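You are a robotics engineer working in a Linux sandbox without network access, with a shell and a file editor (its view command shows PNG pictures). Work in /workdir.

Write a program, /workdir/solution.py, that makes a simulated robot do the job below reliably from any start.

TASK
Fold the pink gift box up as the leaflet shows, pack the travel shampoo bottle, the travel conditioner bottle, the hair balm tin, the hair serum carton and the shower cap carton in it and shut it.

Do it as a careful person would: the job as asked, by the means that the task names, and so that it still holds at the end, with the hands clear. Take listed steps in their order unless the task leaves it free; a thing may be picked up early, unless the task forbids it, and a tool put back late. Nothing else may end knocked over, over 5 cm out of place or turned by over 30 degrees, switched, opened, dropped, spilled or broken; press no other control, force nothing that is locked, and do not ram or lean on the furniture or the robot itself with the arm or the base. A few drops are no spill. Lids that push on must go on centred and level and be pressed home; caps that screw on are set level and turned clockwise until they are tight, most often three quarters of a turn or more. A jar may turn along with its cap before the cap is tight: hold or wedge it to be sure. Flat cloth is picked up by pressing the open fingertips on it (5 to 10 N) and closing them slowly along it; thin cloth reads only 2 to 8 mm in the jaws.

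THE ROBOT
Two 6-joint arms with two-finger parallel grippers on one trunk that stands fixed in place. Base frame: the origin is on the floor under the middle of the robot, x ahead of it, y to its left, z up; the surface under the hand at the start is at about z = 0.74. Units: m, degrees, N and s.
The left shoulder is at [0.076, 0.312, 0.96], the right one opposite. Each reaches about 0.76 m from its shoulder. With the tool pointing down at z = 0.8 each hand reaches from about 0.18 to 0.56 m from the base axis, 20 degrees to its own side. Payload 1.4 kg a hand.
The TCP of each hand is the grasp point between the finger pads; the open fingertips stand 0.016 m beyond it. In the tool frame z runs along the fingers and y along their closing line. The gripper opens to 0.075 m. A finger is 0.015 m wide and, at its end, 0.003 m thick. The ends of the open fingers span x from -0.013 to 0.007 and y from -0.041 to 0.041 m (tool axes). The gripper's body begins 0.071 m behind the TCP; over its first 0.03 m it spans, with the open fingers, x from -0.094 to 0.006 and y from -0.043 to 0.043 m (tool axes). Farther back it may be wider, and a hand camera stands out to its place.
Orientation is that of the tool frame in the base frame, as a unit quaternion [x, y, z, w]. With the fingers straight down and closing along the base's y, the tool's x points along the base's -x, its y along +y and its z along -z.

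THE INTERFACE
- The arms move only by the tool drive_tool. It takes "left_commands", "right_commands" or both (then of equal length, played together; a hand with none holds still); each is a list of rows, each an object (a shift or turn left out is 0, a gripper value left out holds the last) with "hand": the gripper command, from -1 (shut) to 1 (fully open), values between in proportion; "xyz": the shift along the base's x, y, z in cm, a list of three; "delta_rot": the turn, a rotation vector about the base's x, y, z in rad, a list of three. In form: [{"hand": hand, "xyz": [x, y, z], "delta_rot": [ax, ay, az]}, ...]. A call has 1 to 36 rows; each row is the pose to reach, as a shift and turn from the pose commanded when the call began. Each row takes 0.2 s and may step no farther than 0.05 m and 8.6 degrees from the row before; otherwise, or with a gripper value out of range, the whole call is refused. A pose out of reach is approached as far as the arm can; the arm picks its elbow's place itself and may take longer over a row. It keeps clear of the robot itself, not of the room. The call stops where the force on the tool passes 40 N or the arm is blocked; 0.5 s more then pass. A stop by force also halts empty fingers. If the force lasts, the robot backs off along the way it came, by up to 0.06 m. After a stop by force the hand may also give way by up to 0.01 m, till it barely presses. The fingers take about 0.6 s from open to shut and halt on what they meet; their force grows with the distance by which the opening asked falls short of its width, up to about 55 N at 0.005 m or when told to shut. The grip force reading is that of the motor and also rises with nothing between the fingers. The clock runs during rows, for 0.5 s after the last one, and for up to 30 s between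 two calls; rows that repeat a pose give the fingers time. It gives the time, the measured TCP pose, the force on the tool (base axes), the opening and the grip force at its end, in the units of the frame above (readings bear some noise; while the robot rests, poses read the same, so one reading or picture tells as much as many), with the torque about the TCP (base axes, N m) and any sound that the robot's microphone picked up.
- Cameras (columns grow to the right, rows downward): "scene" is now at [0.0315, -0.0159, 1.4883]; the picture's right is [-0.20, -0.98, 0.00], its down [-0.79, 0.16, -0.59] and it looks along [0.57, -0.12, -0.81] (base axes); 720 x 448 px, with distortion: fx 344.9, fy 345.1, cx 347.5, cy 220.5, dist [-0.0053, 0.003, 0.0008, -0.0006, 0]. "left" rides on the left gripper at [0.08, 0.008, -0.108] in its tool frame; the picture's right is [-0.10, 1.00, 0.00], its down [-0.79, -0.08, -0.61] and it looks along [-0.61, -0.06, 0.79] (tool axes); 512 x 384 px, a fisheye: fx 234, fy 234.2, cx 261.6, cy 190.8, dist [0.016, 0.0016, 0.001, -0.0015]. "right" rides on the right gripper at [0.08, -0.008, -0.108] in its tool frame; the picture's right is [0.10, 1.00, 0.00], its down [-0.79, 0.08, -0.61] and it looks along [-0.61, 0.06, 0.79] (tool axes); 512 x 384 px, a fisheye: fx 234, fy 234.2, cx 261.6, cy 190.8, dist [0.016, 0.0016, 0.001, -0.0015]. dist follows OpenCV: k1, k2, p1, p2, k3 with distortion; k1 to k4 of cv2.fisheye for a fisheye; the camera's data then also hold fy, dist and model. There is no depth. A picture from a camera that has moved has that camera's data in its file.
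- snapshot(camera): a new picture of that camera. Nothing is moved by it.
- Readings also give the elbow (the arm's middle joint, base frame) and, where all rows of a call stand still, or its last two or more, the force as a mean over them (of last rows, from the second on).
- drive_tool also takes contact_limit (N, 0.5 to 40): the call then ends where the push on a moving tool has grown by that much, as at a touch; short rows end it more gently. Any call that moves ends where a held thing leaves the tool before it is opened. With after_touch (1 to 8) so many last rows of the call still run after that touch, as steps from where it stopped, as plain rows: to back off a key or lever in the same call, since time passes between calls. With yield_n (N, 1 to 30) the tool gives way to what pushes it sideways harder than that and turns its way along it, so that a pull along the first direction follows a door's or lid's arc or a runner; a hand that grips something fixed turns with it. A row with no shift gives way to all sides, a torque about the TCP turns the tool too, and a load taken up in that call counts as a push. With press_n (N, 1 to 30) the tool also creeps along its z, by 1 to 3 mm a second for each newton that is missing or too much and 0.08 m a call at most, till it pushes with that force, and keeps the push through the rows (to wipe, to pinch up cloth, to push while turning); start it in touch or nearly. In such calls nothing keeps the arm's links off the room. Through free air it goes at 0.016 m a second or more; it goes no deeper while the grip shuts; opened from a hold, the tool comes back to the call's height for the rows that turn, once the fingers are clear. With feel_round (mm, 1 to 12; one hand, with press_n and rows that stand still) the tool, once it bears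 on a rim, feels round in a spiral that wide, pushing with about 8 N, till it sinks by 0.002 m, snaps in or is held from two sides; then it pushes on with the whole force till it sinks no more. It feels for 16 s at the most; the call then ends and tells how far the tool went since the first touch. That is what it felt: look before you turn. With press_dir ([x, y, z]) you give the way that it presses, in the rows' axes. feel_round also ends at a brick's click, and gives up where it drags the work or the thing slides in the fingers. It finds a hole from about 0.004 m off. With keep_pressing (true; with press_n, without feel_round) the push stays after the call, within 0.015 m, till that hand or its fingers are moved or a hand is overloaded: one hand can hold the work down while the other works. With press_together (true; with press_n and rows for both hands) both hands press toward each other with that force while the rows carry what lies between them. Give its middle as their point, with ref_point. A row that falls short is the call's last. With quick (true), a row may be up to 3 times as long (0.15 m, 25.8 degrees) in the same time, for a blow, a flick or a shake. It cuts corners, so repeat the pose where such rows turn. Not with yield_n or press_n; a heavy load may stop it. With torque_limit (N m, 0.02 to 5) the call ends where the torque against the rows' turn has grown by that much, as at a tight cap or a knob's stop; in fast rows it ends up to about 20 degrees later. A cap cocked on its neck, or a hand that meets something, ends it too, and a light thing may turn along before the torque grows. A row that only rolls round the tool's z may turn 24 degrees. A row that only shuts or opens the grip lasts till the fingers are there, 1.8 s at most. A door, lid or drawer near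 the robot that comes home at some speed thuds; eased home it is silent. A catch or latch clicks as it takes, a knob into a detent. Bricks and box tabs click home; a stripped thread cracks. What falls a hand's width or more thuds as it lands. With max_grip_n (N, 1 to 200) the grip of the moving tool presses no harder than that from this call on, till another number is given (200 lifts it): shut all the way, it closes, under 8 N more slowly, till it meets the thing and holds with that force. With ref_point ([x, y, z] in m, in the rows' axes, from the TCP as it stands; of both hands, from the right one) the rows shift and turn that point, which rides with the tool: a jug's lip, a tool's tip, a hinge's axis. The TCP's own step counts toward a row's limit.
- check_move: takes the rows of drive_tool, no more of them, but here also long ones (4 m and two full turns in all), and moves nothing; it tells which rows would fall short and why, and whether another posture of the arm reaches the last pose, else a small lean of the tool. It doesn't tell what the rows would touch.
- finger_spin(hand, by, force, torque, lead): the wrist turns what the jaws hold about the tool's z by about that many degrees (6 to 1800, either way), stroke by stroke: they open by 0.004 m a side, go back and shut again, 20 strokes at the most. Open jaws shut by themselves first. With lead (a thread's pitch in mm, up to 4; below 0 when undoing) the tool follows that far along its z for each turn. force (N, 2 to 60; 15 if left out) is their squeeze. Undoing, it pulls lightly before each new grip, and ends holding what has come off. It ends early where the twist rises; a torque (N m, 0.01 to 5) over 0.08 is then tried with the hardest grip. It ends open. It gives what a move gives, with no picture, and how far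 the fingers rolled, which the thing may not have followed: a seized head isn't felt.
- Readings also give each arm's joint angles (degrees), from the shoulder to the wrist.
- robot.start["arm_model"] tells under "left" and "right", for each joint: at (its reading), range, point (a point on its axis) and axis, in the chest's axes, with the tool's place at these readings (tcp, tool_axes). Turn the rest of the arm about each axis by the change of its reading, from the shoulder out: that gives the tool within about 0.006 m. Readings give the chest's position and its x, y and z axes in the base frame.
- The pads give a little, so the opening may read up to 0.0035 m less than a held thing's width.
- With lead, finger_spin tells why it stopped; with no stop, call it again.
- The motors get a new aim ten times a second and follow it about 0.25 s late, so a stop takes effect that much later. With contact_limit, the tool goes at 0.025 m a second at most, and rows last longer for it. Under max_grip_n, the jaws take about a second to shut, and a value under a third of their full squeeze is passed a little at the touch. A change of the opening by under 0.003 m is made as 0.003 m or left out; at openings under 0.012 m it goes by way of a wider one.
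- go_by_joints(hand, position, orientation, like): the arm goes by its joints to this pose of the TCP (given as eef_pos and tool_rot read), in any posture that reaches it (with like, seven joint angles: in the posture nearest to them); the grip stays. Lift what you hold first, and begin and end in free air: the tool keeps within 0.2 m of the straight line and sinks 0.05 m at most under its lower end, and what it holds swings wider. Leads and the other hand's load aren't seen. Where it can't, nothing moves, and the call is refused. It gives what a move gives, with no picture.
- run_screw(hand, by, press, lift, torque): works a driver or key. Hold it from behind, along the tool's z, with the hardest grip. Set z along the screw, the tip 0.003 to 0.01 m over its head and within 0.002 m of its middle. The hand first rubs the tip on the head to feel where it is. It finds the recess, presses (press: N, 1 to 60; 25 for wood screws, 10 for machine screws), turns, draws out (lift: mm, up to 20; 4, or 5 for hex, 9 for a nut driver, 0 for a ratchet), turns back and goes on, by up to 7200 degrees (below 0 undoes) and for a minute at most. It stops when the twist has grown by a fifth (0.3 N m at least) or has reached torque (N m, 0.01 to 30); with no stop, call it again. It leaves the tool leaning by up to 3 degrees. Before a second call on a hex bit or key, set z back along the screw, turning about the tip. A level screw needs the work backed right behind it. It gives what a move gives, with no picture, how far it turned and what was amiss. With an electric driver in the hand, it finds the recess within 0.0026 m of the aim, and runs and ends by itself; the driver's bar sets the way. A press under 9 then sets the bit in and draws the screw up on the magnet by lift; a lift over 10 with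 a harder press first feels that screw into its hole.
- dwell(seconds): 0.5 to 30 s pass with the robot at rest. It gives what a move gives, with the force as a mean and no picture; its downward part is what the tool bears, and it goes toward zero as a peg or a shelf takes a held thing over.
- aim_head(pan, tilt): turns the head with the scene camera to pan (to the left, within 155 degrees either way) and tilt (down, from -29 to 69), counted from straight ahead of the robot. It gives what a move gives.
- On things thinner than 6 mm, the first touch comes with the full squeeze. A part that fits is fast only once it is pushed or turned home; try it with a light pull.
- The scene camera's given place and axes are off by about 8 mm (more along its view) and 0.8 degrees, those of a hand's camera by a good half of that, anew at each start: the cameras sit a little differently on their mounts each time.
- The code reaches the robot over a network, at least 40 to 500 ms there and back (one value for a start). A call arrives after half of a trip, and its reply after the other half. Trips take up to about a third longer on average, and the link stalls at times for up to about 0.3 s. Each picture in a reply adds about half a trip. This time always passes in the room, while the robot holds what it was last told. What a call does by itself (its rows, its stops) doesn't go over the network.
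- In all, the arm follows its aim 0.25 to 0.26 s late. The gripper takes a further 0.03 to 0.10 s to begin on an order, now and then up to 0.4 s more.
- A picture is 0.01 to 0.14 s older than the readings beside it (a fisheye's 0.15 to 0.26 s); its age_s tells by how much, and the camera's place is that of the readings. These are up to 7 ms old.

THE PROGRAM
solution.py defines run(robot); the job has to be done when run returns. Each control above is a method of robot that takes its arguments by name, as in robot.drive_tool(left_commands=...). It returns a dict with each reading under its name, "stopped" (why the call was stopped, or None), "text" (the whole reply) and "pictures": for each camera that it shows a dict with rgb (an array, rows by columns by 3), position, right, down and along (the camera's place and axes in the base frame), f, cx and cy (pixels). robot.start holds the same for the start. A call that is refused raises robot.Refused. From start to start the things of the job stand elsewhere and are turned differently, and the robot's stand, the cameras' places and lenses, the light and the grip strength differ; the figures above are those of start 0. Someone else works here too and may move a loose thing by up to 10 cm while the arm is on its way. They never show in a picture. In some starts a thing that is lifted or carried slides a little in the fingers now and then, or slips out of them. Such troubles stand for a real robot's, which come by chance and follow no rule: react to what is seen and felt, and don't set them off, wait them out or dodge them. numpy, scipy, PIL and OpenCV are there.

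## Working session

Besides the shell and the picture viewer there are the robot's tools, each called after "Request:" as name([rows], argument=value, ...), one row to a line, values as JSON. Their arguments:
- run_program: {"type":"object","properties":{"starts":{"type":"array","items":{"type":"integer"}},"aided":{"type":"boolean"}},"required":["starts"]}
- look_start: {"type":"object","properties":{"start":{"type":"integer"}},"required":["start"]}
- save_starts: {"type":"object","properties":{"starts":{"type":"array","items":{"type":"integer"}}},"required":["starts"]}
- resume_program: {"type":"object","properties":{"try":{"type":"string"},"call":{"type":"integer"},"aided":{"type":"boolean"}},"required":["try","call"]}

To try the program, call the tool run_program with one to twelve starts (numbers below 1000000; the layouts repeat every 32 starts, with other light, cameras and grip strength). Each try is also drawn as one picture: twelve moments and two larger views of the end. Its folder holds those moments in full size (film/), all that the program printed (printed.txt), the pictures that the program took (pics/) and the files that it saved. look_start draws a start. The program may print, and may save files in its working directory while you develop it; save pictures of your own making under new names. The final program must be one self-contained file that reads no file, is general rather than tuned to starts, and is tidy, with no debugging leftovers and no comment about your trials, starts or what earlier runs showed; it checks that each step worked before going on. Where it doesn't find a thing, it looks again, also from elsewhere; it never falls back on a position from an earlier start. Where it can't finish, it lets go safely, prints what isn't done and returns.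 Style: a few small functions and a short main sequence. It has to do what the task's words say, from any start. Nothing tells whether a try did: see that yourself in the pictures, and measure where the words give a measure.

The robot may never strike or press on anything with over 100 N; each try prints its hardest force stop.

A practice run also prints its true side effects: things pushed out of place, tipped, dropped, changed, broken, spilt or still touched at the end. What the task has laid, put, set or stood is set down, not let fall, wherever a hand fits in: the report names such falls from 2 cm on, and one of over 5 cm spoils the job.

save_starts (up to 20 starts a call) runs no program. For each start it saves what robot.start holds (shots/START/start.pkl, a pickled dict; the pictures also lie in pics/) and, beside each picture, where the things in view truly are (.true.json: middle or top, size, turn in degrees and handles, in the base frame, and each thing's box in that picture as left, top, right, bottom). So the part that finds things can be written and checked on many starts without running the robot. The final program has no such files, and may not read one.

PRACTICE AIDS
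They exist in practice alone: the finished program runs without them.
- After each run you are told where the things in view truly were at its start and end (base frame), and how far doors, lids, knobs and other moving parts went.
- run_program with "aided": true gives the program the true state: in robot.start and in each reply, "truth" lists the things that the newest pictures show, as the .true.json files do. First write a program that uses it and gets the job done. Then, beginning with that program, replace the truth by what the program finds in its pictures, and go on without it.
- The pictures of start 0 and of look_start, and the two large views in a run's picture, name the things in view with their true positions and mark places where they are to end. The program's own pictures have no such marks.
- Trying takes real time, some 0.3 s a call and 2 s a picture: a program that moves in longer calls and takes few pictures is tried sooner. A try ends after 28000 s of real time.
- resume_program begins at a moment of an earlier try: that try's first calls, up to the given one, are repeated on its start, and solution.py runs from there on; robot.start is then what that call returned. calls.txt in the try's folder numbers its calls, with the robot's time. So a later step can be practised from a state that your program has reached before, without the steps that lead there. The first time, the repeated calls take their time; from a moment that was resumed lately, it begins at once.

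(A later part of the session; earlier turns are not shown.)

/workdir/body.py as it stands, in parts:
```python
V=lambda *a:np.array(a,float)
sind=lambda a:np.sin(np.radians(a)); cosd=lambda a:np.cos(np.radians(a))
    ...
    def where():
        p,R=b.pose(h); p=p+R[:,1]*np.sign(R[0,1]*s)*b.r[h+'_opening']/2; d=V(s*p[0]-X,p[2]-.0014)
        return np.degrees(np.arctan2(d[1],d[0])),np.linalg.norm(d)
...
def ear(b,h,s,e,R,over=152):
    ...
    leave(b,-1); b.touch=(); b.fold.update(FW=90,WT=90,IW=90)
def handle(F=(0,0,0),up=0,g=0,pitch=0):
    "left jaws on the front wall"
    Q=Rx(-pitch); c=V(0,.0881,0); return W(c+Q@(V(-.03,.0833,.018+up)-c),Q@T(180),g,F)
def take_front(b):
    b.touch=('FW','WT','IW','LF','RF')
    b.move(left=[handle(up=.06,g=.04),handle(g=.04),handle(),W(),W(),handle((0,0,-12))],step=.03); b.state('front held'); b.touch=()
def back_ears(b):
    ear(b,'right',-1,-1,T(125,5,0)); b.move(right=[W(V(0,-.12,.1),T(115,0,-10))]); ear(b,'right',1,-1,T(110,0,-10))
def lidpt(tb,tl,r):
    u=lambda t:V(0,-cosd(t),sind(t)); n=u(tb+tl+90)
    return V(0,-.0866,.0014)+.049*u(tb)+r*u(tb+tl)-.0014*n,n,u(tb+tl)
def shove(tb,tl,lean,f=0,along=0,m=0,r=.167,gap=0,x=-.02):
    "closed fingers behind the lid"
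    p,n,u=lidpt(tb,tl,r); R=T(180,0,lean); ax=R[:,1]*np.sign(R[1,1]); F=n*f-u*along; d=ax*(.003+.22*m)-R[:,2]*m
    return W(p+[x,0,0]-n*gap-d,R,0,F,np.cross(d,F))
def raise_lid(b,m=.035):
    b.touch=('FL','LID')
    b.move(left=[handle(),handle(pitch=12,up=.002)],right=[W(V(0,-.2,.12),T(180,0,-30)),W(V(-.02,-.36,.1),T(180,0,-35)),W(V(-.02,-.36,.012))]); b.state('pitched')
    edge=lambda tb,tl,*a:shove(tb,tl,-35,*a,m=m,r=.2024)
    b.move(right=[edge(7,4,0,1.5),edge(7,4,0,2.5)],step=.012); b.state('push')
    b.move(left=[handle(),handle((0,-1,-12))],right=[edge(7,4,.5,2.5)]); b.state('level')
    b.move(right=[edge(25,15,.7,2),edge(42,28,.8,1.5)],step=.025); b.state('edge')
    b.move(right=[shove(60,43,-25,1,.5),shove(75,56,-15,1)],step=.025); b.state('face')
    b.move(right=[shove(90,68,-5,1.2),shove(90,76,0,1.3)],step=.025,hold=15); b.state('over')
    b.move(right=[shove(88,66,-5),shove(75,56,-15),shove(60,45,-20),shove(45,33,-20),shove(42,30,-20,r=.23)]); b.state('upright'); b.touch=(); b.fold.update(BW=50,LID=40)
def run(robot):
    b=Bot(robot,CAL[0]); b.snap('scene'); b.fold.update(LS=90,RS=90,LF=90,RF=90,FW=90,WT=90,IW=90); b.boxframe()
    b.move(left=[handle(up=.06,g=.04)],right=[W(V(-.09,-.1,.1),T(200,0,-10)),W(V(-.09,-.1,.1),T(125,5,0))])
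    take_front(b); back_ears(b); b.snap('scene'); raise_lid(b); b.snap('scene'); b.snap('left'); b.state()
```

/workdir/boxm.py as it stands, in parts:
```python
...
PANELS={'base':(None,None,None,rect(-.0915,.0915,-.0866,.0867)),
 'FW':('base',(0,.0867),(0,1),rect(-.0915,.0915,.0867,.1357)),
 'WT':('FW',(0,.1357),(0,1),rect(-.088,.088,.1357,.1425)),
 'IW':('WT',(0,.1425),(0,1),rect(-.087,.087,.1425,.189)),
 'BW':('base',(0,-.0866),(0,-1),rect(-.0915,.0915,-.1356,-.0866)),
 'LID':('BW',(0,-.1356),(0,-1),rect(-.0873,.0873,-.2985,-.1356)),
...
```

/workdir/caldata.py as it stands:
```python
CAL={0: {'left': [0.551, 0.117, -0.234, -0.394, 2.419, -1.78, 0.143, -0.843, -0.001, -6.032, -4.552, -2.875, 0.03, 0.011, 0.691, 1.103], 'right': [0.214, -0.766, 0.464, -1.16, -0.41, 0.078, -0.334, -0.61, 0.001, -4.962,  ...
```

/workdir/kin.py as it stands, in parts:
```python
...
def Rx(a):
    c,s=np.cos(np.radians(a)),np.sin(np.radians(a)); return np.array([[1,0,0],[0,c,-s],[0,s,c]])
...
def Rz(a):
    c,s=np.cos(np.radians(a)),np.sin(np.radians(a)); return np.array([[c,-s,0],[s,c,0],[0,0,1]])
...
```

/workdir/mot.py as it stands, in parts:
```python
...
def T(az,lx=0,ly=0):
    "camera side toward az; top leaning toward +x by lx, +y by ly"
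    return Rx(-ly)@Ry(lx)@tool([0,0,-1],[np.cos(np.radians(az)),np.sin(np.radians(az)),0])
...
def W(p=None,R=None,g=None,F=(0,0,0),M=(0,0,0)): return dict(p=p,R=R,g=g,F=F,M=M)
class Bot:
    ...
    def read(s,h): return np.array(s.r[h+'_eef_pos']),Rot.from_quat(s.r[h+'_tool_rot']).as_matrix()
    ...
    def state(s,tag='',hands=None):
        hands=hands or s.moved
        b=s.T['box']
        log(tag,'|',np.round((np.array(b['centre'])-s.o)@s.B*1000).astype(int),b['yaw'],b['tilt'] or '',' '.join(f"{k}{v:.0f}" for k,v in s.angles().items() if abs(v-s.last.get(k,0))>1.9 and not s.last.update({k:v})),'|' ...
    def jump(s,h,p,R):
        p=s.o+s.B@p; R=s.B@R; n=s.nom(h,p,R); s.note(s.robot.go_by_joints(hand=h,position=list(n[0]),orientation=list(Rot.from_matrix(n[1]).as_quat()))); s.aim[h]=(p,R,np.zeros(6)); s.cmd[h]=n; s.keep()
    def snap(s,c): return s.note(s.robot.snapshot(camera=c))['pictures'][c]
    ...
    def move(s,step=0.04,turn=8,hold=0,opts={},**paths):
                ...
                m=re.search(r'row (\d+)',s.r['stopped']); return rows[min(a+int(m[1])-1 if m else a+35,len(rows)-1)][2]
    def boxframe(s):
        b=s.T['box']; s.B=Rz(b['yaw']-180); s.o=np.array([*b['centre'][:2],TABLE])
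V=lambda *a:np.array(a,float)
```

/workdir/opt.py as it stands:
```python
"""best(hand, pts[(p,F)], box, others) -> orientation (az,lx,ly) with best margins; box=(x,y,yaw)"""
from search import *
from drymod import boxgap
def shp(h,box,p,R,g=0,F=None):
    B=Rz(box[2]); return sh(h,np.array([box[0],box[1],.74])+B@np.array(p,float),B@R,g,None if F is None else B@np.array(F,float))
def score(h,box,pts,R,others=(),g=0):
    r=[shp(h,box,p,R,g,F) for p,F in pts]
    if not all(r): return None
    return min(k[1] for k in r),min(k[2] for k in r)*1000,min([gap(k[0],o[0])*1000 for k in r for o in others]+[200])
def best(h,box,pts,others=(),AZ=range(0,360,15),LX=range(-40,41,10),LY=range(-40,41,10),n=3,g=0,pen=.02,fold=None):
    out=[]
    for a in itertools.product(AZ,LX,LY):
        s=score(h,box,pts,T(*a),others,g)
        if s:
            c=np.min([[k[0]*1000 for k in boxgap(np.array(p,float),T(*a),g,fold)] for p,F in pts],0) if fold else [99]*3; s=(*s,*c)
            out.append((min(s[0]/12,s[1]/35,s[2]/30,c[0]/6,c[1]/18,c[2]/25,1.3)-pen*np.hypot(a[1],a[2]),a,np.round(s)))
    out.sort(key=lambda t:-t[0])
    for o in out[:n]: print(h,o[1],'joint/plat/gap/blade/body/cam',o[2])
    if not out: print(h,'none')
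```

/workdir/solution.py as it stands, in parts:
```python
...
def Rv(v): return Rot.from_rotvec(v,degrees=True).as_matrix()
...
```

```bash
cd /workdir && python3 - <<'E'
s=open('body.py').read()
i=s.index('def handle(')
s=s[:i]+'''def handle(F=(0,0,0),up=0,g=0,pitch=0):
    "left jaws on the front wall"
    Q=Rx(-pitch); c=V(0,.0881,0); return W(c+Q@(V(-.035,.0833,.02+up)-c),Q@T(180,-12),g,F)
def take_front(b):
    b.touch=('FW','WT','IW','LF','RF')
    b.move(left=[handle(up=.06,g=.04),handle(g=.04),handle(),W(),W(),handle((0,0,-12))],step=.03); b.state('front held'); b.touch=('RF',)
def back_ears(b):
    ear(b,'right',-1,-1,T(125,5,0)); b.move(right=[W(V(0,-.12,.1),T(110,5,-14))]); ear(b,'right',1,-1,T(110,5,-14))
def lidpt(tb,tl,r):
    u=lambda t:V(0,-cosd(t),sind(t)); n=u(tb+tl+90)
    return V(0,-.0866,.0014)+.049*u(tb)+r*u(tb+tl)-.0014*n,n,u(tb+tl)
def shove(tb,tl,lean,f=0,along=0,m=0,r=.167,gap=0,x=-.02):
    "closed fingers behind the lid"
    p,n,u=lidpt(tb,tl,r); R=T(180,0,lean); ax=R[:,1]*np.sign(R[1,1]); F=n*f-u*along; d=ax*(.003+.22*m)-R[:,2]*m
    return W(p+[x,0,0]-n*gap-d,R,0,F,np.cross(d,F))
def raise_lid(b,m=.035):
    b.touch=('FL','LID','BW','RF')
    b.move(left=[handle(),handle(pitch=12,up=.002)],right=[W(V(0,-.2,.12),T(180,0,-30)),W(V(-.02,-.36,.1),T(180,0,-35)),W(V(-.02,-.36,.012))]); b.state('pitched')
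    edge=lambda tb,tl,*a:shove(tb,tl,-35,*a,m=m,r=.2024)
    b.move(right=[edge(7,4,0,1.5),edge(7,4,0,2.5)],step=.012); b.state('push')
    b.move(left=[handle(),handle((0,-1,-12))],right=[edge(7,4,.5,2.5)]); b.state('level')
    b.move(right=[edge(25,15,.7,2),edge(42,28,.8,1.5)],step=.025); b.state('edge')
    b.move(right=[shove(55,40,-30,1,.5),shove(64,48,-25,1)],step=.025,hold=5); b.state('face'); b.snap('scene')
    b.move(right=[shove(60,35,-25,1,r=.1),shove(70,25,-20,1,r=.05),shove(80,15,-15,2,r=.01),shove(92,10,-12,5,r=-.01)],step=.025,hold=15); b.state('over'); b.snap('scene')
    b.move(right=[shove(80,15,-20,r=.01),shove(55,20,-40,r=.03,gap=.01),shove(45,20,-40,r=.05,gap=.03),shove(45,20,-40,r=.22,gap=.03)]); b.state('upright'); b.touch=(); b.fold.update(BW=50,LID=22)
def run(robot):
    b=Bot(robot,CAL[0]); b.snap('scene'); b.fold.update(LS=90,RS=90,LF=90,RF=90,FW=90,WT=90,IW=90); b.boxframe()
    b.move(left=[handle(up=.06,g=.04)],right=[W(V(-.09,-.1,.1),T(200,0,-10)),W(V(-.09,-.1,.1),T(125,5,0))])
    take_front(b); back_ears(b); b.snap('scene'); raise_lid(b); b.snap('scene'); b.snap('left'); b.state()
'''
open('body.py','w').write(s)
E
./mk 050 85 && ./dry .398 -.119 -7
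```

```text
state at 150.4 for 150.4
ValueError('out of reach right [ 0.3483 -0.3597  0.9602] [-29.399   28.3119  81.0996  90.4886  53.3769 -28.1023]') [300, 296, 292, 142, 127, 111]
time 50 calls 21
```

```bash
cd /workdir && sed -i 's/p,n,u=lidpt(tb,tl,r); R=T(180,0,lean)/p,n,u=lidpt(tb,tl,r); R=T(180,-110*max(p[2]-.03,0),lean)/' body.py && ./mk 050 85 && ./dry .398 -.119 -7
```

```text
state at 150.4 for 150.4
time 53 calls 22
```

Request:
resume_program(try="050_start0", call=85, aided=true)

```text
start 0: the program ran to its end; ended at 205 s after 28 calls; force stops 0; side effects: care box front is still touched; care box inner is still touched; picture: runs/051_start0/film.png
truly, at the start (base frame, m): pink gift box middle [0.461, -0.174, 0.741], turned 164.0 degrees; travel shampoo bottle middle [0.52, 0.21, 0.75], turned -56.0 degrees; pink gift box inside top [0.461, -0.176, 0.743], turned 164.0 degrees; travel conditioner bottle middle [0.324, 0.156, 0.75], turned 165.0 degrees; hair balm tin middle [0.475, 0.343, 0.75], turned 72.0 degrees; hair serum carton middle [0.641, 0.108, 0.75], turned 29.0 degrees; shower cap carton middle [0.51, 0.11, 0.749], turned -103.0 degrees; pink gift box right side middle [0.35, -0.141, 0.741], turned to 0.0 degrees (shut 90.0, open 0.0); pink gift box right front ear middle [0.381, -0.034, 0.741], turned to -0.0 degrees (shut 90.0, open 0.0); pink gift box right back ear middle [0.319, -0.248, 0.741], turned to 0.0 degrees (shut 90.0, open 0.0); pink gift box front wall middle [0.492, -0.067, 0.741], turned to -0.0 degrees (shut 90.0, open 0.0); pink gift box wall top middle [0.5, -0.04, 0.741], turned to -0.0 degrees (shut 90.0, open 0.0); pink gift box inner wall middle [0.508, -0.014, 0.741],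 turned to 0.0 degrees (shut 90.0, open 0.0); pink gift box back wall middle [0.43, -0.281, 0.741], turned to -0.0 degrees (shut 90.0, open 0.0); pink gift box right lid wing middle [0.298, -0.356, 0.741], turned to 0.0 degrees (shut 90.0, open 0.0); pink gift box left side middle [0.573, -0.207, 0.741], turned to 0.0 degrees (shut 90.0, open 0.0)
truly, at the end (base frame, m): pink gift box middle [0.398, -0.116, 0.741], turned 173.0 degrees; travel shampoo bottle middle [0.52, 0.21, 0.75], turned -56.0 degrees; pink gift box inside top [0.398, -0.118, 0.743], turned 173.0 degrees; travel conditioner bottle middle [0.324, 0.156, 0.75], turned 165.0 degrees; hair balm tin middle [0.475, 0.343, 0.75], turned 72.0 degrees; hair serum carton middle [0.641, 0.108, 0.75], turned 29.0 degrees; shower cap carton middle [0.51, 0.11, 0.749], turned -103.0 degrees; pink gift box right front ear middle [0.346, -0.026, 0.765], turned to 89.7 degrees (shut 90.0, open 0.0); pink gift box wall top middle [0.408, -0.034, 0.791], turned to 80.6 degrees (shut 90.0, open 0.0); pink gift box inner wall middle [0.407, -0.037, 0.767], turned to 99.8 degrees (shut 90.0, open 0.0); pink gift box front wall middle [0.408, -0.03, 0.766], turned to 90.1 degrees (shut 90.0, open 0.0); pink gift box lid flap middle [0.371, -0.35, 0.918], turned to 0.5 degrees (shut 90.0, open 0.0); pink gift box right side middle [0.308, -0.106, 0.766], turned to 91.0 degrees (shut 90.0, open 0.0); pink gift box left side middle [0.489, -0.127, 0.766], turned to 88.8 degrees (shut 90.0, open 0.0); pink gift box lid middle [0.378, -0.289, 0.838], turned to 13.2 degrees (shut 90.0, open 0.0); pink gift box right back ear middle [0.325, -0.191, 0.765], turned to 91.3 degrees (shut 90.0, open 0.0)
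truly, parts that move: pink gift box right side turns from 90 (shut) to 0 (open) degrees: 0 at the start, 0 to 91.3 on the way, 91 at the end; pink gift box right front ear turns from 90 (shut) to 0 (open) degrees: -0 at the start, -0 to 104.5 on the way, 89.7 at the end; pink gift box right back ear turns from 90 (shut) to 0 (open) degrees: 0 at the start, -4.3 to 161.9 on the way, 91.3 at the end; pink gift box front wall turns from 90 (shut) to 0 (open) degrees: -0 at the start, -0 to 91.1 on the way, 90.1 at the end; pink gift box wall top turns from 90 (shut) to 0 (open) degrees: -0 at the start, -0 to 97.5 on the way, 80.6 at the end; pink gift box inner wall turns from 90 (shut) to 0 (open) degrees: 0 at the start, 0 to 108.3 on the way, 99.8 at the end; pink gift box back wall turns from 90 (shut) to 0 (open) degrees: -0 at the start, -0.3 to 90.6 on the way, 90.6 at the end; pink gift box right lid wing turns from 90 (shut) to 0 (open) degrees: 0 at the start, 0 to 1.3 on the way, 1.2 at the end
```

```bash
cd /workdir && ./show -n 3 -w 420 -p scene -c "(200,60,600,380)"
```

```text
front held | [ 0 -1 2] 173.0 | l[ 1 -2 3] a1 F[ -2 0 -14] o9
ear 135 | [ 0 -1 2] 174.0 RB145 | r[-7 0 5] a2 F[ 0 1 -1] o0
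lag -6 | [ 0 -1 2] 174.0 RB162 | r[-7 -1 3] a2 F[-1 1 0] o0
lag -5 | [ 0 -1 2] 174.0 | r[-6 0 3] a1 F[0 0 1] o0
lag -2 | [ 0 -1 2] 174.0 RB156 | r[-2 0 3] a1 F[-1 0 0] o0
ear free | [ 0 -1 2] 174.0 RB91 | r[0 1 1] a0 F[0 0 0] o0
ear 135 | [ 0 -1 2] 173.0 LB145 | r[10 2 6] a2 F[ 3 2 -1] o0
lag -8 | [1 0 2] 174.0 LB159 | r[10 -1 7] a2 F[ 1 2 -1] o0
lag -7 | [1 0 2] 174.0 | r[8 0 6] a2 F[0 1 0] o0
lag -3 | [1 0 2] 174.0 LB152 | r[ 4 -1 4] a1 F[ 1 1 -1] o0
ear free | [1 0 2] 174.0 LB90 | r[1 2 0] a0 F[ 1 -1 0] o0
pitched | [-1 1 19] 173.0 11 | l[ 3 -2 3] a1 F[1 1 0] o9 r[3 1 6] a0 F[0 0 0] o0
push | [-1 1 18] 173.0 11 | r[-2 9 4] a3 F[0 0 0] o0
level | [0 2 2] 173.0 LID7 | l[1 0 3] a1 F[ 2 -3 -13] o9 r[-3 9 4] a2 F[0 0 1] o0
edge | [0 2 2] 173.0 LID32 | r[-1 -1 -1] a1 F[-1 1 0] o0
face | [0 2 1] 173.0 | r[3 2 6] a2 F[ 1 1 -1] o0
over | [0 3 1] 173.0 LB92 BW91 LID15 | r[ 5 8 10] a2 F[ 0 5 -4] o0
upright | [0 3 1] 173.0 | r[-1 1 -1] a0 F[-1 0 0] o0
 | [0 3 1] 173.0 | r[-1 1 -1] a0 F[-1 0 0] o0

5 pics
```

View /workdir/tmp/a.png

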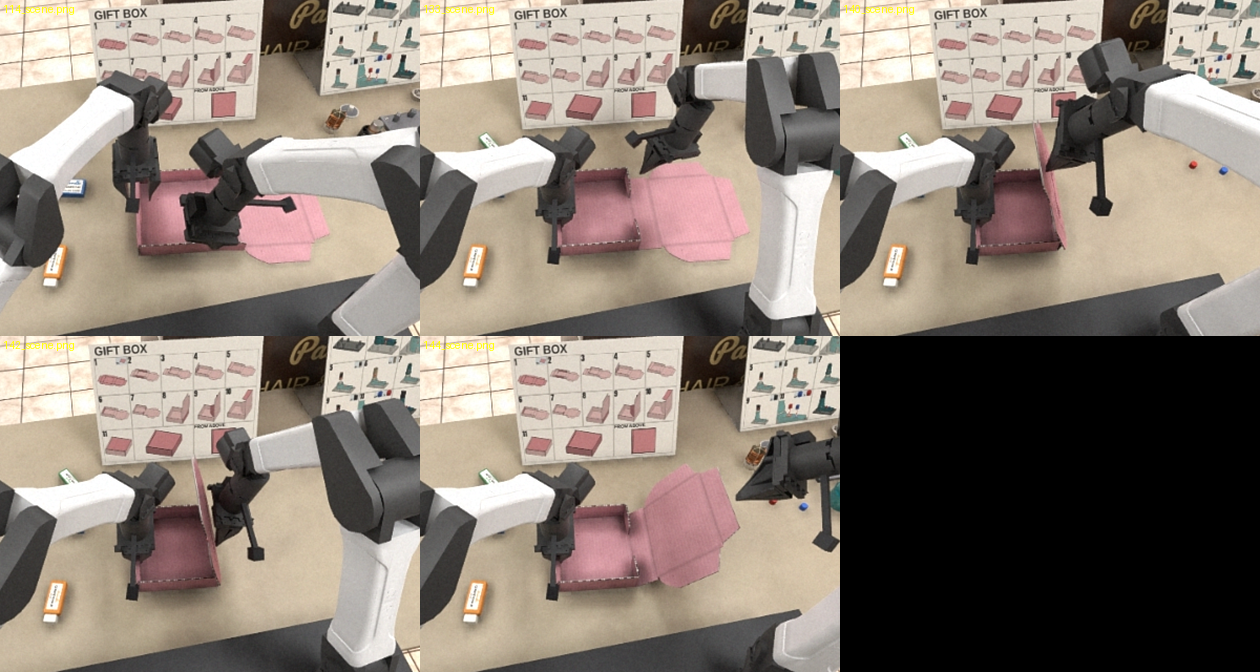

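```bash
cd /workdir; cp body.py b_lid.py; cat > tmp/o2.py <<'E'
import sys; sys.path.insert(0,'.')
from opt import *
import solution as S
sind,cosd,V=S.sind,S.cosd,S.V
def wingpt(s,tb,tl,t,az,r=.03,along=.12,out=0):
    p,n,u=S.lidpt(tb,tl,along); d=V(s*cosd(t),0,0)+n*sind(t)
    return p+V(s*.0873,0,0)+d*r,Rv(np.cross(u,d)*out)@T(az,0,tb+tl-90)
for box in((.398,-.117,-7),(.44,-.03,-30),(.42,-.06,-20),(.42,-.0,-7),(.42,-.06,15)):
  for tb,tl in((39,13),(50,25),(60,35)):
    o=[]
    for s in(1,-1):
        ok=[t for t in range(-60,220,4) if (k:=shp('right',box,*wingpt(s,tb,tl,np.clip(t,0,150),180+t if s>0 else 360-t))) and k[1]>6]
        k=shp('right',box,*wingpt(s,tb,tl,90,270))
        o.append((ok[0],ok[-1],k and np.round([k[1],k[2]*1000])) if ok else None)
    print(box,tb,tl,o)
E
python3 tmp/o2.py
```

```text
(0.398, -0.117, -7) 39 13 [(-60, 104, array([ 21., 226.])), (-60, 216, array([18., 71.]))]
(0.398, -0.117, -7) 50 25 [(-60, 124, array([ 21., 248.])), (44, 216, array([31., 99.]))]
(0.398, -0.117, -7) 60 35 [(80, 140, array([  9., 256.])), (24, 216, array([ 24., 104.]))]
(0.44, -0.03, -30) 39 13 [(-60, 148, array([ 51., 145.])), (-8, 216, array([29., 24.]))]
(0.44, -0.03, -30) 50 25 [(-60, 160, array([ 30., 214.])), (-12, 216, array([ 40., 104.]))]
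(0.44, -0.03, -30) 60 35 [(-60, 168, None), (-12, 216, array([ 11., 131.]))]
(0.42, -0.06, -20) 39 13 [(-60, 128, array([ 43., 182.])), (32, 216, array([32., 35.]))]
(0.42, -0.06, -20) 50 25 [(-60, 144, array([ 26., 236.])), (8, 216, array([38., 98.]))]
(0.42, -0.06, -20) 60 35 [(116, 156, None), (0, 216, array([ 18., 115.]))]
(0.42, -0.0, -7) 39 13 [(-60, 124, array([ 34., 247.])), (44, 216, array([44., 91.]))]
(0.42, -0.0, -7) 50 25 [(-60, 140, array([ 17., 268.])), (24, 216, array([ 36., 120.]))]
(0.42, -0.0, -7) 60 35 [(148, 152, None), (12, 216, array([ 15., 126.]))]
(0.42, -0.06, 15) 39 13 [None, (-60, 216, array([  4., 169.]))]
(0.42, -0.06, 15) 50 25 [None, (-60, 216, array([ 25., 164.]))]
(0.42, -0.06, 15) 60 35 [None, (48, 216, array([ 23., 131.]))]
```

```bash
cd /workdir && python3 - <<'E'
s=open('tmp/o2.py').read()
s=s.replace("o.append((ok[0],ok[-1],k and np.round([k[1],k[2]*1000])) if ok else None)","o.append(([(g[0],g[-1]) for g in map(lambda a:a.tolist(),np.split(np.array(ok),np.where(np.diff(ok)>4)[0]+1))],k and np.round([k[1],k[2]*1000]).tolist()) if ok else None)")
s=s.replace("((.398,-.117,-7),(.44,-.03,-30),(.42,-.06,-20),(.42,-.0,-7),(.42,-.06,15))","((.398,-.117,-7),(.44,-.03,-30),(.45,-.0,-35),(.42,.03,-25),(.46,-.08,-40))").replace("((39,13),(50,25),(60,35))","((39,13),(45,20),(50,25))")
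open('tmp/o2.py','w').write(s)
E
python3 tmp/o2.py
```

```text
(0.398, -0.117, -7) 39 13 [([(-60, 104)], [21.0, 226.0]), ([(-60, -28), (80, 216)], [18.0, 71.0])]
(0.398, -0.117, -7) 45 20 [([(-60, 116)], [23.0, 240.0]), ([(-60, -48), (60, 216)], [32.0, 95.0])]
(0.398, -0.117, -7) 50 25 [([(-60, 124)], [21.0, 248.0]), ([(44, 216)], [31.0, 99.0])]
(0.44, -0.03, -30) 39 13 [([(-60, 148)], [51.0, 145.0]), ([(-8, 216)], [29.0, 24.0])]
(0.44, -0.03, -30) 45 20 [([(-60, 156)], [42.0, 183.0]), ([(-8, 216)], [48.0, 72.0])]
(0.44, -0.03, -30) 50 25 [([(-60, 160)], [30.0, 214.0]), ([(-12, 216)], [40.0, 104.0])]
(0.45, -0.0, -35) 39 13 [([(-60, 164)], [53.0, 127.0]), ([(-24, 216)], [32.0, 22.0])]
(0.45, -0.0, -35) 45 20 [([(-60, 168)], [43.0, 169.0]), ([(-24, 216)], [54.0, 70.0])]
(0.45, -0.0, -35) 50 25 [([(-60, 172)], [31.0, 204.0]), ([(-24, 216)], [39.0, 103.0])]
(0.42, 0.03, -25) 39 13 [([(-60, 156)], [50.0, 154.0]), ([(-12, 216)], [32.0, 24.0])]
(0.42, 0.03, -25) 45 20 [([(-60, 160)], [41.0, 188.0]), ([(-12, 216)], [53.0, 71.0])]
(0.42, 0.03, -25) 50 25 [([(-60, 164)], [28.0, 216.0]), ([(-12, 216)], [39.0, 92.0])]
(0.46, -0.08, -40) 39 13 [([(-60, 152)], [53.0, 111.0]), ([(-8, 216)], [27.0, 21.0])]
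(0.46, -0.08, -40) 45 20 [([(-60, 160)], [45.0, 157.0]), ([(-16, 216)], [46.0, 68.0])]
(0.46, -0.08, -40) 50 25 [([(-60, 164)], [32.0, 194.0]), ([(-20, 216)], [40.0, 102.0])]
```

```bash
cd /workdir && tail -5 runs/051_start0/calls.txt && python3 - <<'E'
s=open('body.py').read()
i=s.index('def run(')
s=s[:i]+'''def carry(b,x,y,yaw):
    b.touch=tuple(PANELS); b.move(left=[handle(),handle(up=.004)]); b.o=V(x,y,TABLE); b.B=Rz(yaw)
    b.move(left=[handle(up=.004),handle(),handle((0,0,-12))],step=.025,turn=5); b.state('carried'); b.touch=('RF',)
def wingpt(s,t,g,along=.124,r=.031,bend=0,tb=45,tl=17):
    p,n,u=lidpt(tb,tl,along); d=V(s*cosd(t),0,0)+n*sind(t)
    return W(p+n*.0014+V(s*.0873,0,0)+d*r,T(180+t if s>0 else -t,0,tb+tl-90),g,M=np.cross(d,n*cosd(t)-V(s*sind(t),0,0))*bend)
def wing(b,s,over=135):
    P=lambda *a,**k:wingpt(s,*a,**k); name='LW' if s>0 else 'RW'; b.fold.update(BW=45,LID=17); b.touch=('RF',name)
    b.move(right=[P(0,.075,.2),P(0,.075,tb=42,tl=15)]); b.state('wing')
    b.move(right=[P(0,0),W(),W()]); b.state('pinched')
    b.move(right=[P(t,0,bend=.06+t/700) for t in np.linspace(0,over,7)[1:]],hold=3); b.snap('scene'); b.state('rolled')
    b.move(right=[P(over-30,0,bend=.1),P(.6*over-8,0),P(.6*over-8,.04),W(),P(.6*over-8,.04,.22)]); b.state('free'); b.fold[name]=.6*over-8; b.touch=('RF',)
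def run(robot):
    b=Bot(robot,CAL[0]); b.snap('scene'); b.fold.update(LS=90,RS=90,LF=90,RF=90,FW=90,WT=90,IW=90,LB=90,RB=90,BW=39,LID=13); b.boxframe()
    if type(robot).__name__=='Mock': b.jump('left',handle()['p'],handle()['R']); b.jump('right',V(0,-.3,.2),T(180,-18,-40))
    b.move(right=[W(V(0,-.28,.24),T(180,-18,-35))])
    carry(b,.455,-.02,-30); b.snap('scene'); b.boxframe(); b.move(right=[wingpt(1,0,.075,.23)]); wing(b,1)
    b.move(right=[W(wingpt(1,0,0,.24)['p']*[0,1,1],T(290,0,-28)),wingpt(-1,0,.075,.24)]); wing(b,-1); b.snap('scene'); b.state()
'''
open('body.py','w').write(s)
E
./mk 051 $(wc -l < runs/051_start0/calls.txt) && ./dry .398 -.116 -7
```

```text
109 201.6 s drive_tool
110 201.7 s snapshot
111 204.6 s drive_tool
112 204.7 s snapshot
113 204.8 s snapshot
state at 204.6 for 204.8
ValueError('out of reach right [ 0.4875 -0.3579  0.9791] None') [314, 309, 142, 127, 111]
time 8 calls 5
```

```bash
cd /workdir && python3 - <<'E'
s=open('mot.py').read()
s=s.replace("    def boxframe(s):\n","    def boxframe(s):\n        if type(s.robot).__name__=='Mock' and s.o.any(): return\n")
open('mot.py','w').write(s)
E
./mk 051 113 && ./dry .398 -.116 -7
```

```text
state at 204.6 for 204.8
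9 line [304, 143] {'r body/FL': 9, 'r blade/FL': 1}
10 line [305, 143] {'r body/FL': 9}
12 drive line [302, 143] gap 189 wrist/finger joint 13 platform 1
14 line [304, 143] {'r body/FL': 9, 'r blade/FL': 1}
15 line [305, 143] {'r body/FL': 9}
time 34 calls 15
```

```bash
cd /workdir && sed -i 's/def wing(b,s,over=135)/def wing(b,s,over=126)/; s/along=.124,r=.031/along=.124,r=.033/; s/carry(b,.455,-.02,-30)/carry(b,.475,-.01,-28)/' body.py && ./mk 051 113 && ./dry .398 -.116 -7
```

```text
state at 204.6 for 204.8
9 line [304, 143] {'r body/FL': 9}
10 line [305, 143] {'r body/FL': 9}
11 drive line [143] gap 222 fore/finger joint 3 platform 91
12 drive line [302, 143] gap 190 wrist/finger joint 6 platform 11
14 line [304, 143] {'r body/FL': 9}
15 line [305, 143] {'r body/FL': 9}
time 35 calls 15
```

Request:
resume_program(try="051_start0", call=113, aided=true)

```text
start 0: the program ran to its end; ended at 237 s after 18 calls; force stops 0; side effects: care box front is still touched; care box inner is still touched; picture: runs/052_start0/film.png
truly, at the start (base frame, m): pink gift box middle [0.461, -0.174, 0.741], turned 164.0 degrees; travel shampoo bottle middle [0.52, 0.21, 0.75], turned -56.0 degrees; pink gift box inside top [0.461, -0.176, 0.743], turned 164.0 degrees; travel conditioner bottle middle [0.324, 0.156, 0.75], turned 165.0 degrees; hair balm tin middle [0.475, 0.343, 0.75], turned 72.0 degrees; hair serum carton middle [0.641, 0.108, 0.75], turned 29.0 degrees; shower cap carton middle [0.51, 0.11, 0.749], turned -103.0 degrees; pink gift box right side middle [0.35, -0.141, 0.741], turned to 0.0 degrees (shut 90.0, open 0.0); pink gift box right front ear middle [0.381, -0.034, 0.741], turned to -0.0 degrees (shut 90.0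, open 0.0); pink gift box right back ear middle [0.319, -0.248, 0.741], turned to 0.0 degrees (shut 90.0, open 0.0); pink gift box front wall middle [0.492, -0.067, 0.741], turned to -0.0 degrees (shut 90.0, open 0.0); pink gift box wall top middle [0.5, -0.04, 0.741], turned to -0.0 degrees (shut 90.0, open 0.0); pink gift box inner wall middle [0.508, -0.014, 0.741], turned to 0.0 degrees (shut 90.0, open 0.0); pink gift box back wall middle [0.43, -0.281, 0.741], turned to -0.0 degrees (shut 90.0, open 0.0); pink gift box right lid wing middle [0.298, -0.356, 0.741], turned to 0.0 degrees (shut 90.0, open 0.0); pink gift box left side middle [0.573, -0.207, 0.741], turned to 0.0 degrees (shut 90.0, open 0.0)
truly, at the end (base frame, m): pink gift box middle [0.473, -0.012, 0.741], turned 152.0 degrees; travel shampoo bottle middle [0.52, 0.21, 0.75], turned -56.0 degrees; pink gift box inside top [0.472, -0.013, 0.743], turned 152.0 degrees; travel conditioner bottle middle [0.324, 0.156, 0.75], turned 165.0 degrees; hair balm tin middle [0.475, 0.343, 0.75], turned 72.0 degrees; hair serum carton middle [0.641, 0.108, 0.75], turned 29.0 degrees; shower cap carton middle [0.51, 0.11, 0.749], turned -103.0 degrees; pink gift box right front ear middle [0.457, 0.091, 0.765], turned to 89.6 degrees (shut 90.0, open 0.0); pink gift box wall top middle [0.512, 0.062, 0.791], turned to 80.6 degrees (shut 90.0, open 0.0); pink gift box inner wall middle [0.51, 0.059, 0.767], turned to 99.8 degrees (shut 90.0, open 0.0); pink gift box front wall middle [0.513, 0.065, 0.766], turned to 89.6 degrees (shut 90.0, open 0.0); pink gift box right side middle [0.392, 0.031, 0.766], turned to 91.0 degrees (shut 90.0, open 0.0); pink gift box lid flap middle [0.362, -0.221, 0.917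], turned to 0.5 degrees (shut 90.0, open 0.0); pink gift box left side middle [0.554, -0.055, 0.766], turned to 88.8 degrees (shut 90.0, open 0.0); pink gift box right lid wing middle [0.313, -0.112, 0.85], turned to 65.9 degrees (shut 90.0, open 0.0); pink gift box right back ear middle [0.378, -0.055, 0.765], turned to 91.3 degrees (shut 90.0, open 0.0)
truly, parts that move: pink gift box right side turns from 90 (shut) to 0 (open) degrees: 0 at the start, 0 to 91.1 on the way, 91 at the end; pink gift box right front ear turns from 90 (shut) to 0 (open) degrees: -0 at the start, -0 to 89.7 on the way, 89.6 at the end; pink gift box right back ear turns from 90 (shut) to 0 (open) degrees: 0 at the start, -4.3 to 161.9 on the way, 91.3 at the end; pink gift box front wall turns from 90 (shut) to 0 (open) degrees: -0 at the start, -0 to 90.4 on the way, 89.6 at the end; pink gift box wall top turns from 90 (shut) to 0 (open) degrees: -0 at the start, -0 to 80.6 on the way, 80.6 at the end; pink gift box inner wall turns from 90 (shut) to 0 (open) degrees: 0 at the start, 0 to 100 on the way, 99.8 at the end; pink gift box back wall turns from 90 (shut) to 0 (open) degrees: -0 at the start, -0.3 to 90.6 on the way, 38.8 at the end; pink gift box right lid wing turns from 90 (shut) to 0 (open) degrees: 0 at the start, 0 to 126.4 on the way, 65.9 at the end
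```

```bash
cd /workdir && ./show -n 3 -w 420 -p scene -c "(200,60,600,380)" -s=1:
```

```text
carried | [-2 -3 1] 152.0 BW39 | l[ 0 -1 4] a1 F[ 1 0 -11] o9
wing | [0 1 1] 152.0 LID13 | r[1 0 3] a1 F[-1 0 -1] o74
pinched | [0 1 1] 152.0 | r[-1 0 4] a0 F[-2 0 -1] o2
rolled | [2 1 1] 153.0 LID16 LW124 | r[1 3 4] a0 F[0 0 0] o2
free | [1 0 2] 153.0 LW65 | r[-1 2 -1] a1 F[2 1 1] o40
wing | [1 0 1] 153.0 LID13 | r[ 0 -1 4] a0 F[-1 -1 -1] o75
pinched | [1 0 1] 153.0 LID15 | r[0 0 3] a0 F[0 0 0] o2
rolled | [1 0 2] 152.0 RW126 | r[1 0 3] a0 F[ 0 0 -1] o2
free | [1 0 1] 152.0 RW66 | r[0 0 1] a0 F[0 1 1] o40
 | [1 0 1] 152.0 | r[0 0 1] a0 F[0 1 1] o40

4 pics
```

View /workdir/tmp/a.png

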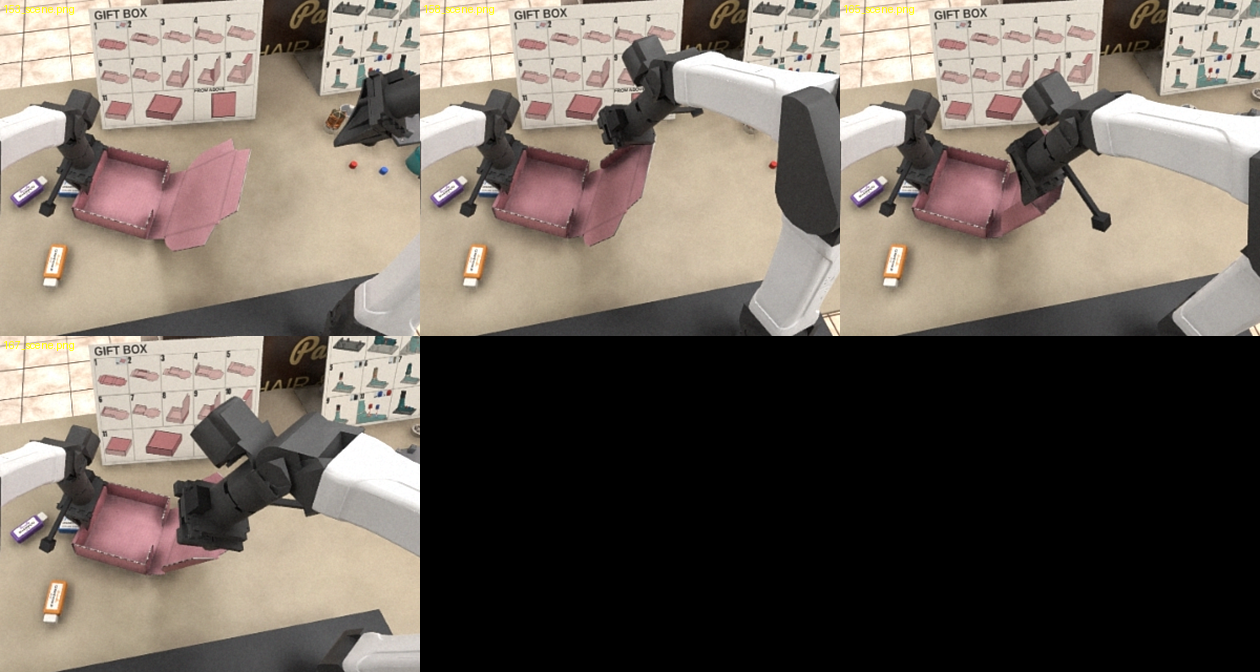

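```bash
cd /workdir; python3 - <<'E'
s=open('body.py').read()
i=s.index('def run(')
s=s[:i]+'''def flappt(tb,tl,tf,g,r=.027,F=(0,0,0),bend=0):
    p,n,u=lidpt(tb,tl,.1629); t=tb+tl+tf
    return W(p+n*.0014+V(0,-cosd(t),sind(t))*r,T(180,0,t-90),g,F,M=(-bend,0,0))
def vee(at,inward,az,t,f=0,press=0,r=.028,D=.06,gap=0,up=0):
    "inner fingertip on the lid, outer fingertip on the outer face of a tab that is bent by t"
    inward=V(*inward); z=V(0,0,1); a=V(*at,.0028)+inward*D; c=V(*at,.0014)+r*(z*sind(t)-inward*cosd(t))-.0014*(inward*sind(t)+z*cosd(t))
    g=np.linalg.norm(a-c); ax=(a-c)/g; R=Rv(np.cross(z,inward)*np.degrees(np.arcsin(-ax[2])))@T(az); N=-z*press
    return W((a+c)/2+z*up-ax*gap/2,R,g+gap-f/5500,N,np.cross(ax*g/2,N))
def crush(b,at,inward,az,t0,name,over=176):
    P=lambda *a,**k:vee(at,inward,az,*a,**k); b.touch=('RF','LID',name)
    for t in np.linspace(t0,over,5)[1:]:
        b.move(right=[P(t,4+t/30,12)],hold=2); b.state(f'crush {t:.0f}')
    b.move(right=[P(over,20,16)],hold=10); b.state('flat'); b.snap('scene')
    b.move(right=[P(160,5,8),P(140,3,6),P(120,0,4),P(100,0,3),P(95,0,0),P(95,up=.07)],step=.012); b.state('free'); b.fold[name]=100; b.touch=('RF',)
def flap(b):
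    b.touch=('RF','FL','LID')
    b.move(right=[flappt(39,13,0,.075,.08),flappt(39,13,0,.075)]); b.move(right=[flappt(39,13,0,0),W(),W()]); b.state('pinched'); b.fold.update(BW=0,LID=0,FL=115)
    b.move(right=[flappt(30,8,30,0,bend=.1),flappt(18,3,65,0,bend=.15),flappt(6,0,100,0,bend=.2),flappt(0,0,118,0,F=(0,0,-4),bend=.2)],step=.025); b.state('laid')
    P=lambda *a,**k:vee((0,-.2985),(0,1,0),180,*a,**k)
    a,c=flappt(0,0,118,0),P(118,0,6); b.move(right=[W(a['p']+(c['p']-a['p'])*t,c['R'],c['g']*t,F=(0,0,-4)) for t in(.25,.5,.75,1)]+[c]); b.state('open')
    crush(b,(0,-.2985),(0,1,0),180,118,'FL'); b.fold.update(BW=8,LID=4)
def crease_wing(b,s):
    at=(s*.0873,-.22); az=270; P=lambda *a,**k:vee(at,(-s,0,0),az,*a,D=.052,**k); name='LW' if s>0 else 'RW'; b.touch=('RF','LID',name); b.fold.update(BW=0,LID=0)
    b.move(right=[P(66,gap=.007,up=.08),P(66,gap=.007,up=.03),P(66,gap=.007,up=.003),P(66,0,8,gap=.007)],step=.02); b.state('down')
    b.move(right=[P(80,4,12)]); b.state('80')
    crush(b,at,(-s,0,0),az,80,name)
def run(robot):
    b=Bot(robot,CAL[0]); b.snap('scene'); b.boxframe(); b.fold.update(LS=90,RS=90,LF=90,RF=90,FW=90,WT=90,IW=90,LB=90,RB=90,BW=39,LID=13,LW=66,RW=66)
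    if type(robot).__name__=='Mock': w=wingpt(-1,68,0,.22); b.jump('left',handle()['p'],handle()['R']); b.jump('right',w['p'],w['R'])
    b.move(right=[W(flappt(39,13,0,0,.09)['p'],T(240,0,-35),.075)])
    flap(b); b.snap('scene'); b.move(right=[W(V(0,-.23,.1),T(270))]); crease_wing(b,1); crease_wing(b,-1); b.snap('scene'); b.state()
'''
open('body.py','w').write(s)
E
./mk 052 $(wc -l < runs/052_start0/calls.txt) && wc -l runs/052_start0/calls.txt && ./dry .473 -.012 -28
```

```text
state at 236.8 for 236.9
131 runs/052_start0/calls.txt
time 58 calls 30
```

```bash
cd /workdir && sed -i 's/def vee(at,inward,az,t,f=0,press=0,r=.028,D=.06,gap=0,up=0):/def vee(at,inward,az,t,f=0,press=0,r=.028,gap=0,up=0):/; s/a=V(\*at,.0028)+inward\*D;/a=V(*at,.0028)+inward*np.interp(t,[66,120,176],[.044,.052,.06]);/; s/vee(at,(-s,0,0),az,\*a,D=.052,\*\*k)/vee(at,(-s,0,0),az,*a,**k)/; s/gap=.007/gap=.012/g' body.py && ./mk 052 131 && ./dry .473 -.012 -28
```

```text
state at 236.8 for 236.9
time 59 calls 30
```

Request:
resume_program(try="052_start0", call=131, aided=true)

```text
start 0: the program ran to its end; ended at 294 s after 34 calls; force stops 0; side effects: care box front is still touched; care box inner is still touched; picture: runs/053_start0/film.png
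truly, at the start (base frame, m): pink gift box middle [0.461, -0.174, 0.741], turned 164.0 degrees; travel shampoo bottle middle [0.52, 0.21, 0.75], turned -56.0 degrees; pink gift box inside top [0.461, -0.176, 0.743], turned 164.0 degrees; travel conditioner bottle middle [0.324, 0.156, 0.75], turned 165.0 degrees; hair balm tin middle [0.475, 0.343, 0.75], turned 72.0 degrees; hair serum carton middle [0.641, 0.108, 0.75], turned 29.0 degrees; shower cap carton middle [0.51, 0.11, 0.749], turned -103.0 degrees; pink gift box right side middle [0.35, -0.141, 0.741], turned to 0.0 degrees (shut 90.0, open 0.0); pink gift box right front ear middle [0.381, -0.034, 0.741], turned to -0.0 degrees (shut 90.0, open 0.0); pink gift box right back ear middle [0.319, -0.248, 0.741], turned to 0.0 degrees (shut 90.0, open 0.0); pink gift box front wall middle [0.492, -0.067, 0.741], turned to -0.0 degrees (shut 90.0, open 0.0); pink gift box wall top middle [0.5, -0.04, 0.741], turned to -0.0 degrees (shut 90.0, open 0.0); pink gift box inner wall middle [0.508, -0.014, 0.741], turned to 0.0 degrees (shut 90.0, open 0.0); pink gift box back wall middle [0.43, -0.281, 0.741], turned to -0.0 degrees (shut 90.0, open 0.0); pink gift box right lid wing middle [0.298, -0.356, 0.741], turned to 0.0 degrees (shut 90.0, open 0.0); pink gift box left side middle [0.573, -0.207, 0.741], turned to 0.0 degrees (shut 90.0, open 0.0)
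truly, at the end (base frame, m): pink gift box middle [0.471, -0.01, 0.741], turned 150.0 degrees; travel shampoo bottle middle [0.52, 0.21, 0.75], turned -56.0 degrees; pink gift box inside top [0.47, -0.011, 0.743], turned 150.0 degrees; travel conditioner bottle middle [0.324, 0.156, 0.75], turned 165.0 degrees; hair balm tin middle [0.475, 0.343, 0.75], turned 72.0 degrees; hair serum carton middle [0.641, 0.108, 0.75], turned 29.0 degrees; shower cap carton middle [0.51, 0.11, 0.749], turned -103.0 degrees; pink gift box right front ear middle [0.458, 0.093, 0.766], turned to 89.6 degrees (shut 90.0, open 0.0); pink gift box wall top middle [0.512, 0.063, 0.791], turned to 80.7 degrees (shut 90.0, open 0.0); pink gift box inner wall middle [0.51, 0.06, 0.767], turned to 99.8 degrees (shut 90.0, open 0.0); pink gift box front wall middle [0.514, 0.066, 0.766], turned to 89.8 degrees (shut 90.0, open 0.0); pink gift box right lid wing middle [0.28, -0.154, 0.763], turned to 64.9 degrees (shut 90.0, open 0.0); pink gift box left front ear middle [0.567, 0.032, 0.767], turned to 89.6 degrees (shut 90.0, open 0.0); pink gift box right side middle [0.392, 0.035, 0.766], turned to 90.9 degrees (shut 90.0, open 0.0); pink gift box lid middle [0.364, -0.199, 0.746], turned to 3.1 degrees (shut 90.0, open 0.0); pink gift box lid flap middle [0.322, -0.272, 0.771], turned to 77.1 degrees (shut 90.0, open 0.0)
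truly, parts that move: pink gift box right side turns from 90 (shut) to 0 (open) degrees: 0 at the start, 0 to 91 on the way, 90.9 at the end; pink gift box right front ear turns from 90 (shut) to 0 (open) degrees: -0 at the start, -0 to 89.7 on the way, 89.6 at the end; pink gift box right back ear turns from 90 (shut) to 0 (open) degrees: 0 at the start, 0 to 91.3 on the way, 91.3 at the end; pink gift box front wall turns from 90 (shut) to 0 (open) degrees: -0 at the start, -0 to 90.1 on the way, 89.8 at the end; pink gift box wall top turns from 90 (shut) to 0 (open) degrees: -0 at the start, -0 to 80.7 on the way, 80.7 at the end; pink gift box inner wall turns from 90 (shut) to 0 (open) degrees: 0 at the start, 0 to 99.8 on the way, 99.8 at the end; pink gift box back wall turns from 90 (shut) to 0 (open) degrees: -0 at the start, -0.2 to 39.5 on the way, -0.1 at the end; pink gift box right lid wing turns from 90 (shut) to 0 (open) degrees: 0 at the start, 0 to 126.4 on the way, 64.9 at the end
```

```bash
cd /workdir && ./show -n 3 -w 420 -p scene -c "(200,120,520,380)" -s=1:
```

```text
pinched | [0 0 2] 152.0 | r[1 2 2] a1 F[0 0 0] o2
laid | [0 0 2] 152.0 LID0 RW66 FL117 | r[1 1 1] a1 F[ 2 0 -3] o2
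open | [0 0 2] 152.0 FL105 | r[ 1 -8 1] a2 F[ 0 3 -5] o46
crush 132 | [0 0 2] 152.0 FL116 | r[ 1 -8 -1] a2 F[ -1 1 -10] o39
crush 147 | [0 0 2] 152.0 FL120 | r[ 1 -11 0] a3 F[ 0 2 -9] o35
crush 162 | [0 0 2] 152.0 FL130 | r[ 1 -15 1] a4 F[ -1 2 -10] o32
crush 176 | [0 0 2] 152.0 FL133 | r[ 0 -21 1] a6 F[ -1 2 -10] o32
flat | [0 0 2] 152.0 | r[ 0 -22 1] a6 F[ -2 0 -14] o29
free | [0 0 2] 152.0 LID5 FL77 | r[ 1 -1 2] a0 F[0 0 1] o53
down | [0 0 2] 152.0 BW-0 LID0 | r[-3 -1 -1] a1 F[ 0 -2 -10] o74
80 | [0 1 2] 152.0 LW75 | r[8 1 0] a1 F[-3 1 -8] o57
crush 104 | [-1 0 1] 152.0 LW88 | r[10 0 0] a1 F[-5 0 -8] o50
crush 128 | [-1 0 2] 151.0 LW102 | r[10 0 0] a2 F[-5 1 -6] o42
crush 152 | [-2 1 1] 151.0 LW114 | r[10 0 0] a2 F[-3 1 -6] o34
crush 176 | [-2 1 1] 151.0 LW98 | r[20 3 1] a4 F[-2 1 -7] o31
flat | [-3 1 1] 151.0 | r[20 3 0] a4 F[ -2 1 -12] o29
free | [-3 1 1] 150.0 LID3 LW65 | r[2 0 1] a0 F[-1 0 1] o52
down | [-3 1 1] 150.0 LID0 | r[4 5 0] a1 F[ 0 0 -7] o73
80 | [-3 1 1] 150.0 | r[ 0 5 -1] a1 F[ 3 1 -10] o57
crush 104 | [-3 1 1] 150.0 | r[-3 5 -1] a1 F[ 2 0 -10] o49
crush 128 | [-3 1 1] 150.0 | r[-8 5 -1] a2 F[ 3 0 -10] o41
crush 152 | [-3 1 1] 150.0 | r[-12 5 0] a4 F[ 2 -2 -10] o33
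crush 176 | [-3 1 1] 150.0 | r[-16 5 0] a5 F[ 2 -1 -11] o30
flat | [-3 1 2] 150.0 | r[-17 5 0] a5 F[ 2 -3 -16] o30
free | [-3 1 1] 150.0 LID3 | r[0 1 0] a1 F[0 1 0] o52
 | [-3 1 1] 150.0 | r[0 1 0] a1 F[0 1 0] o52

6 pics
```

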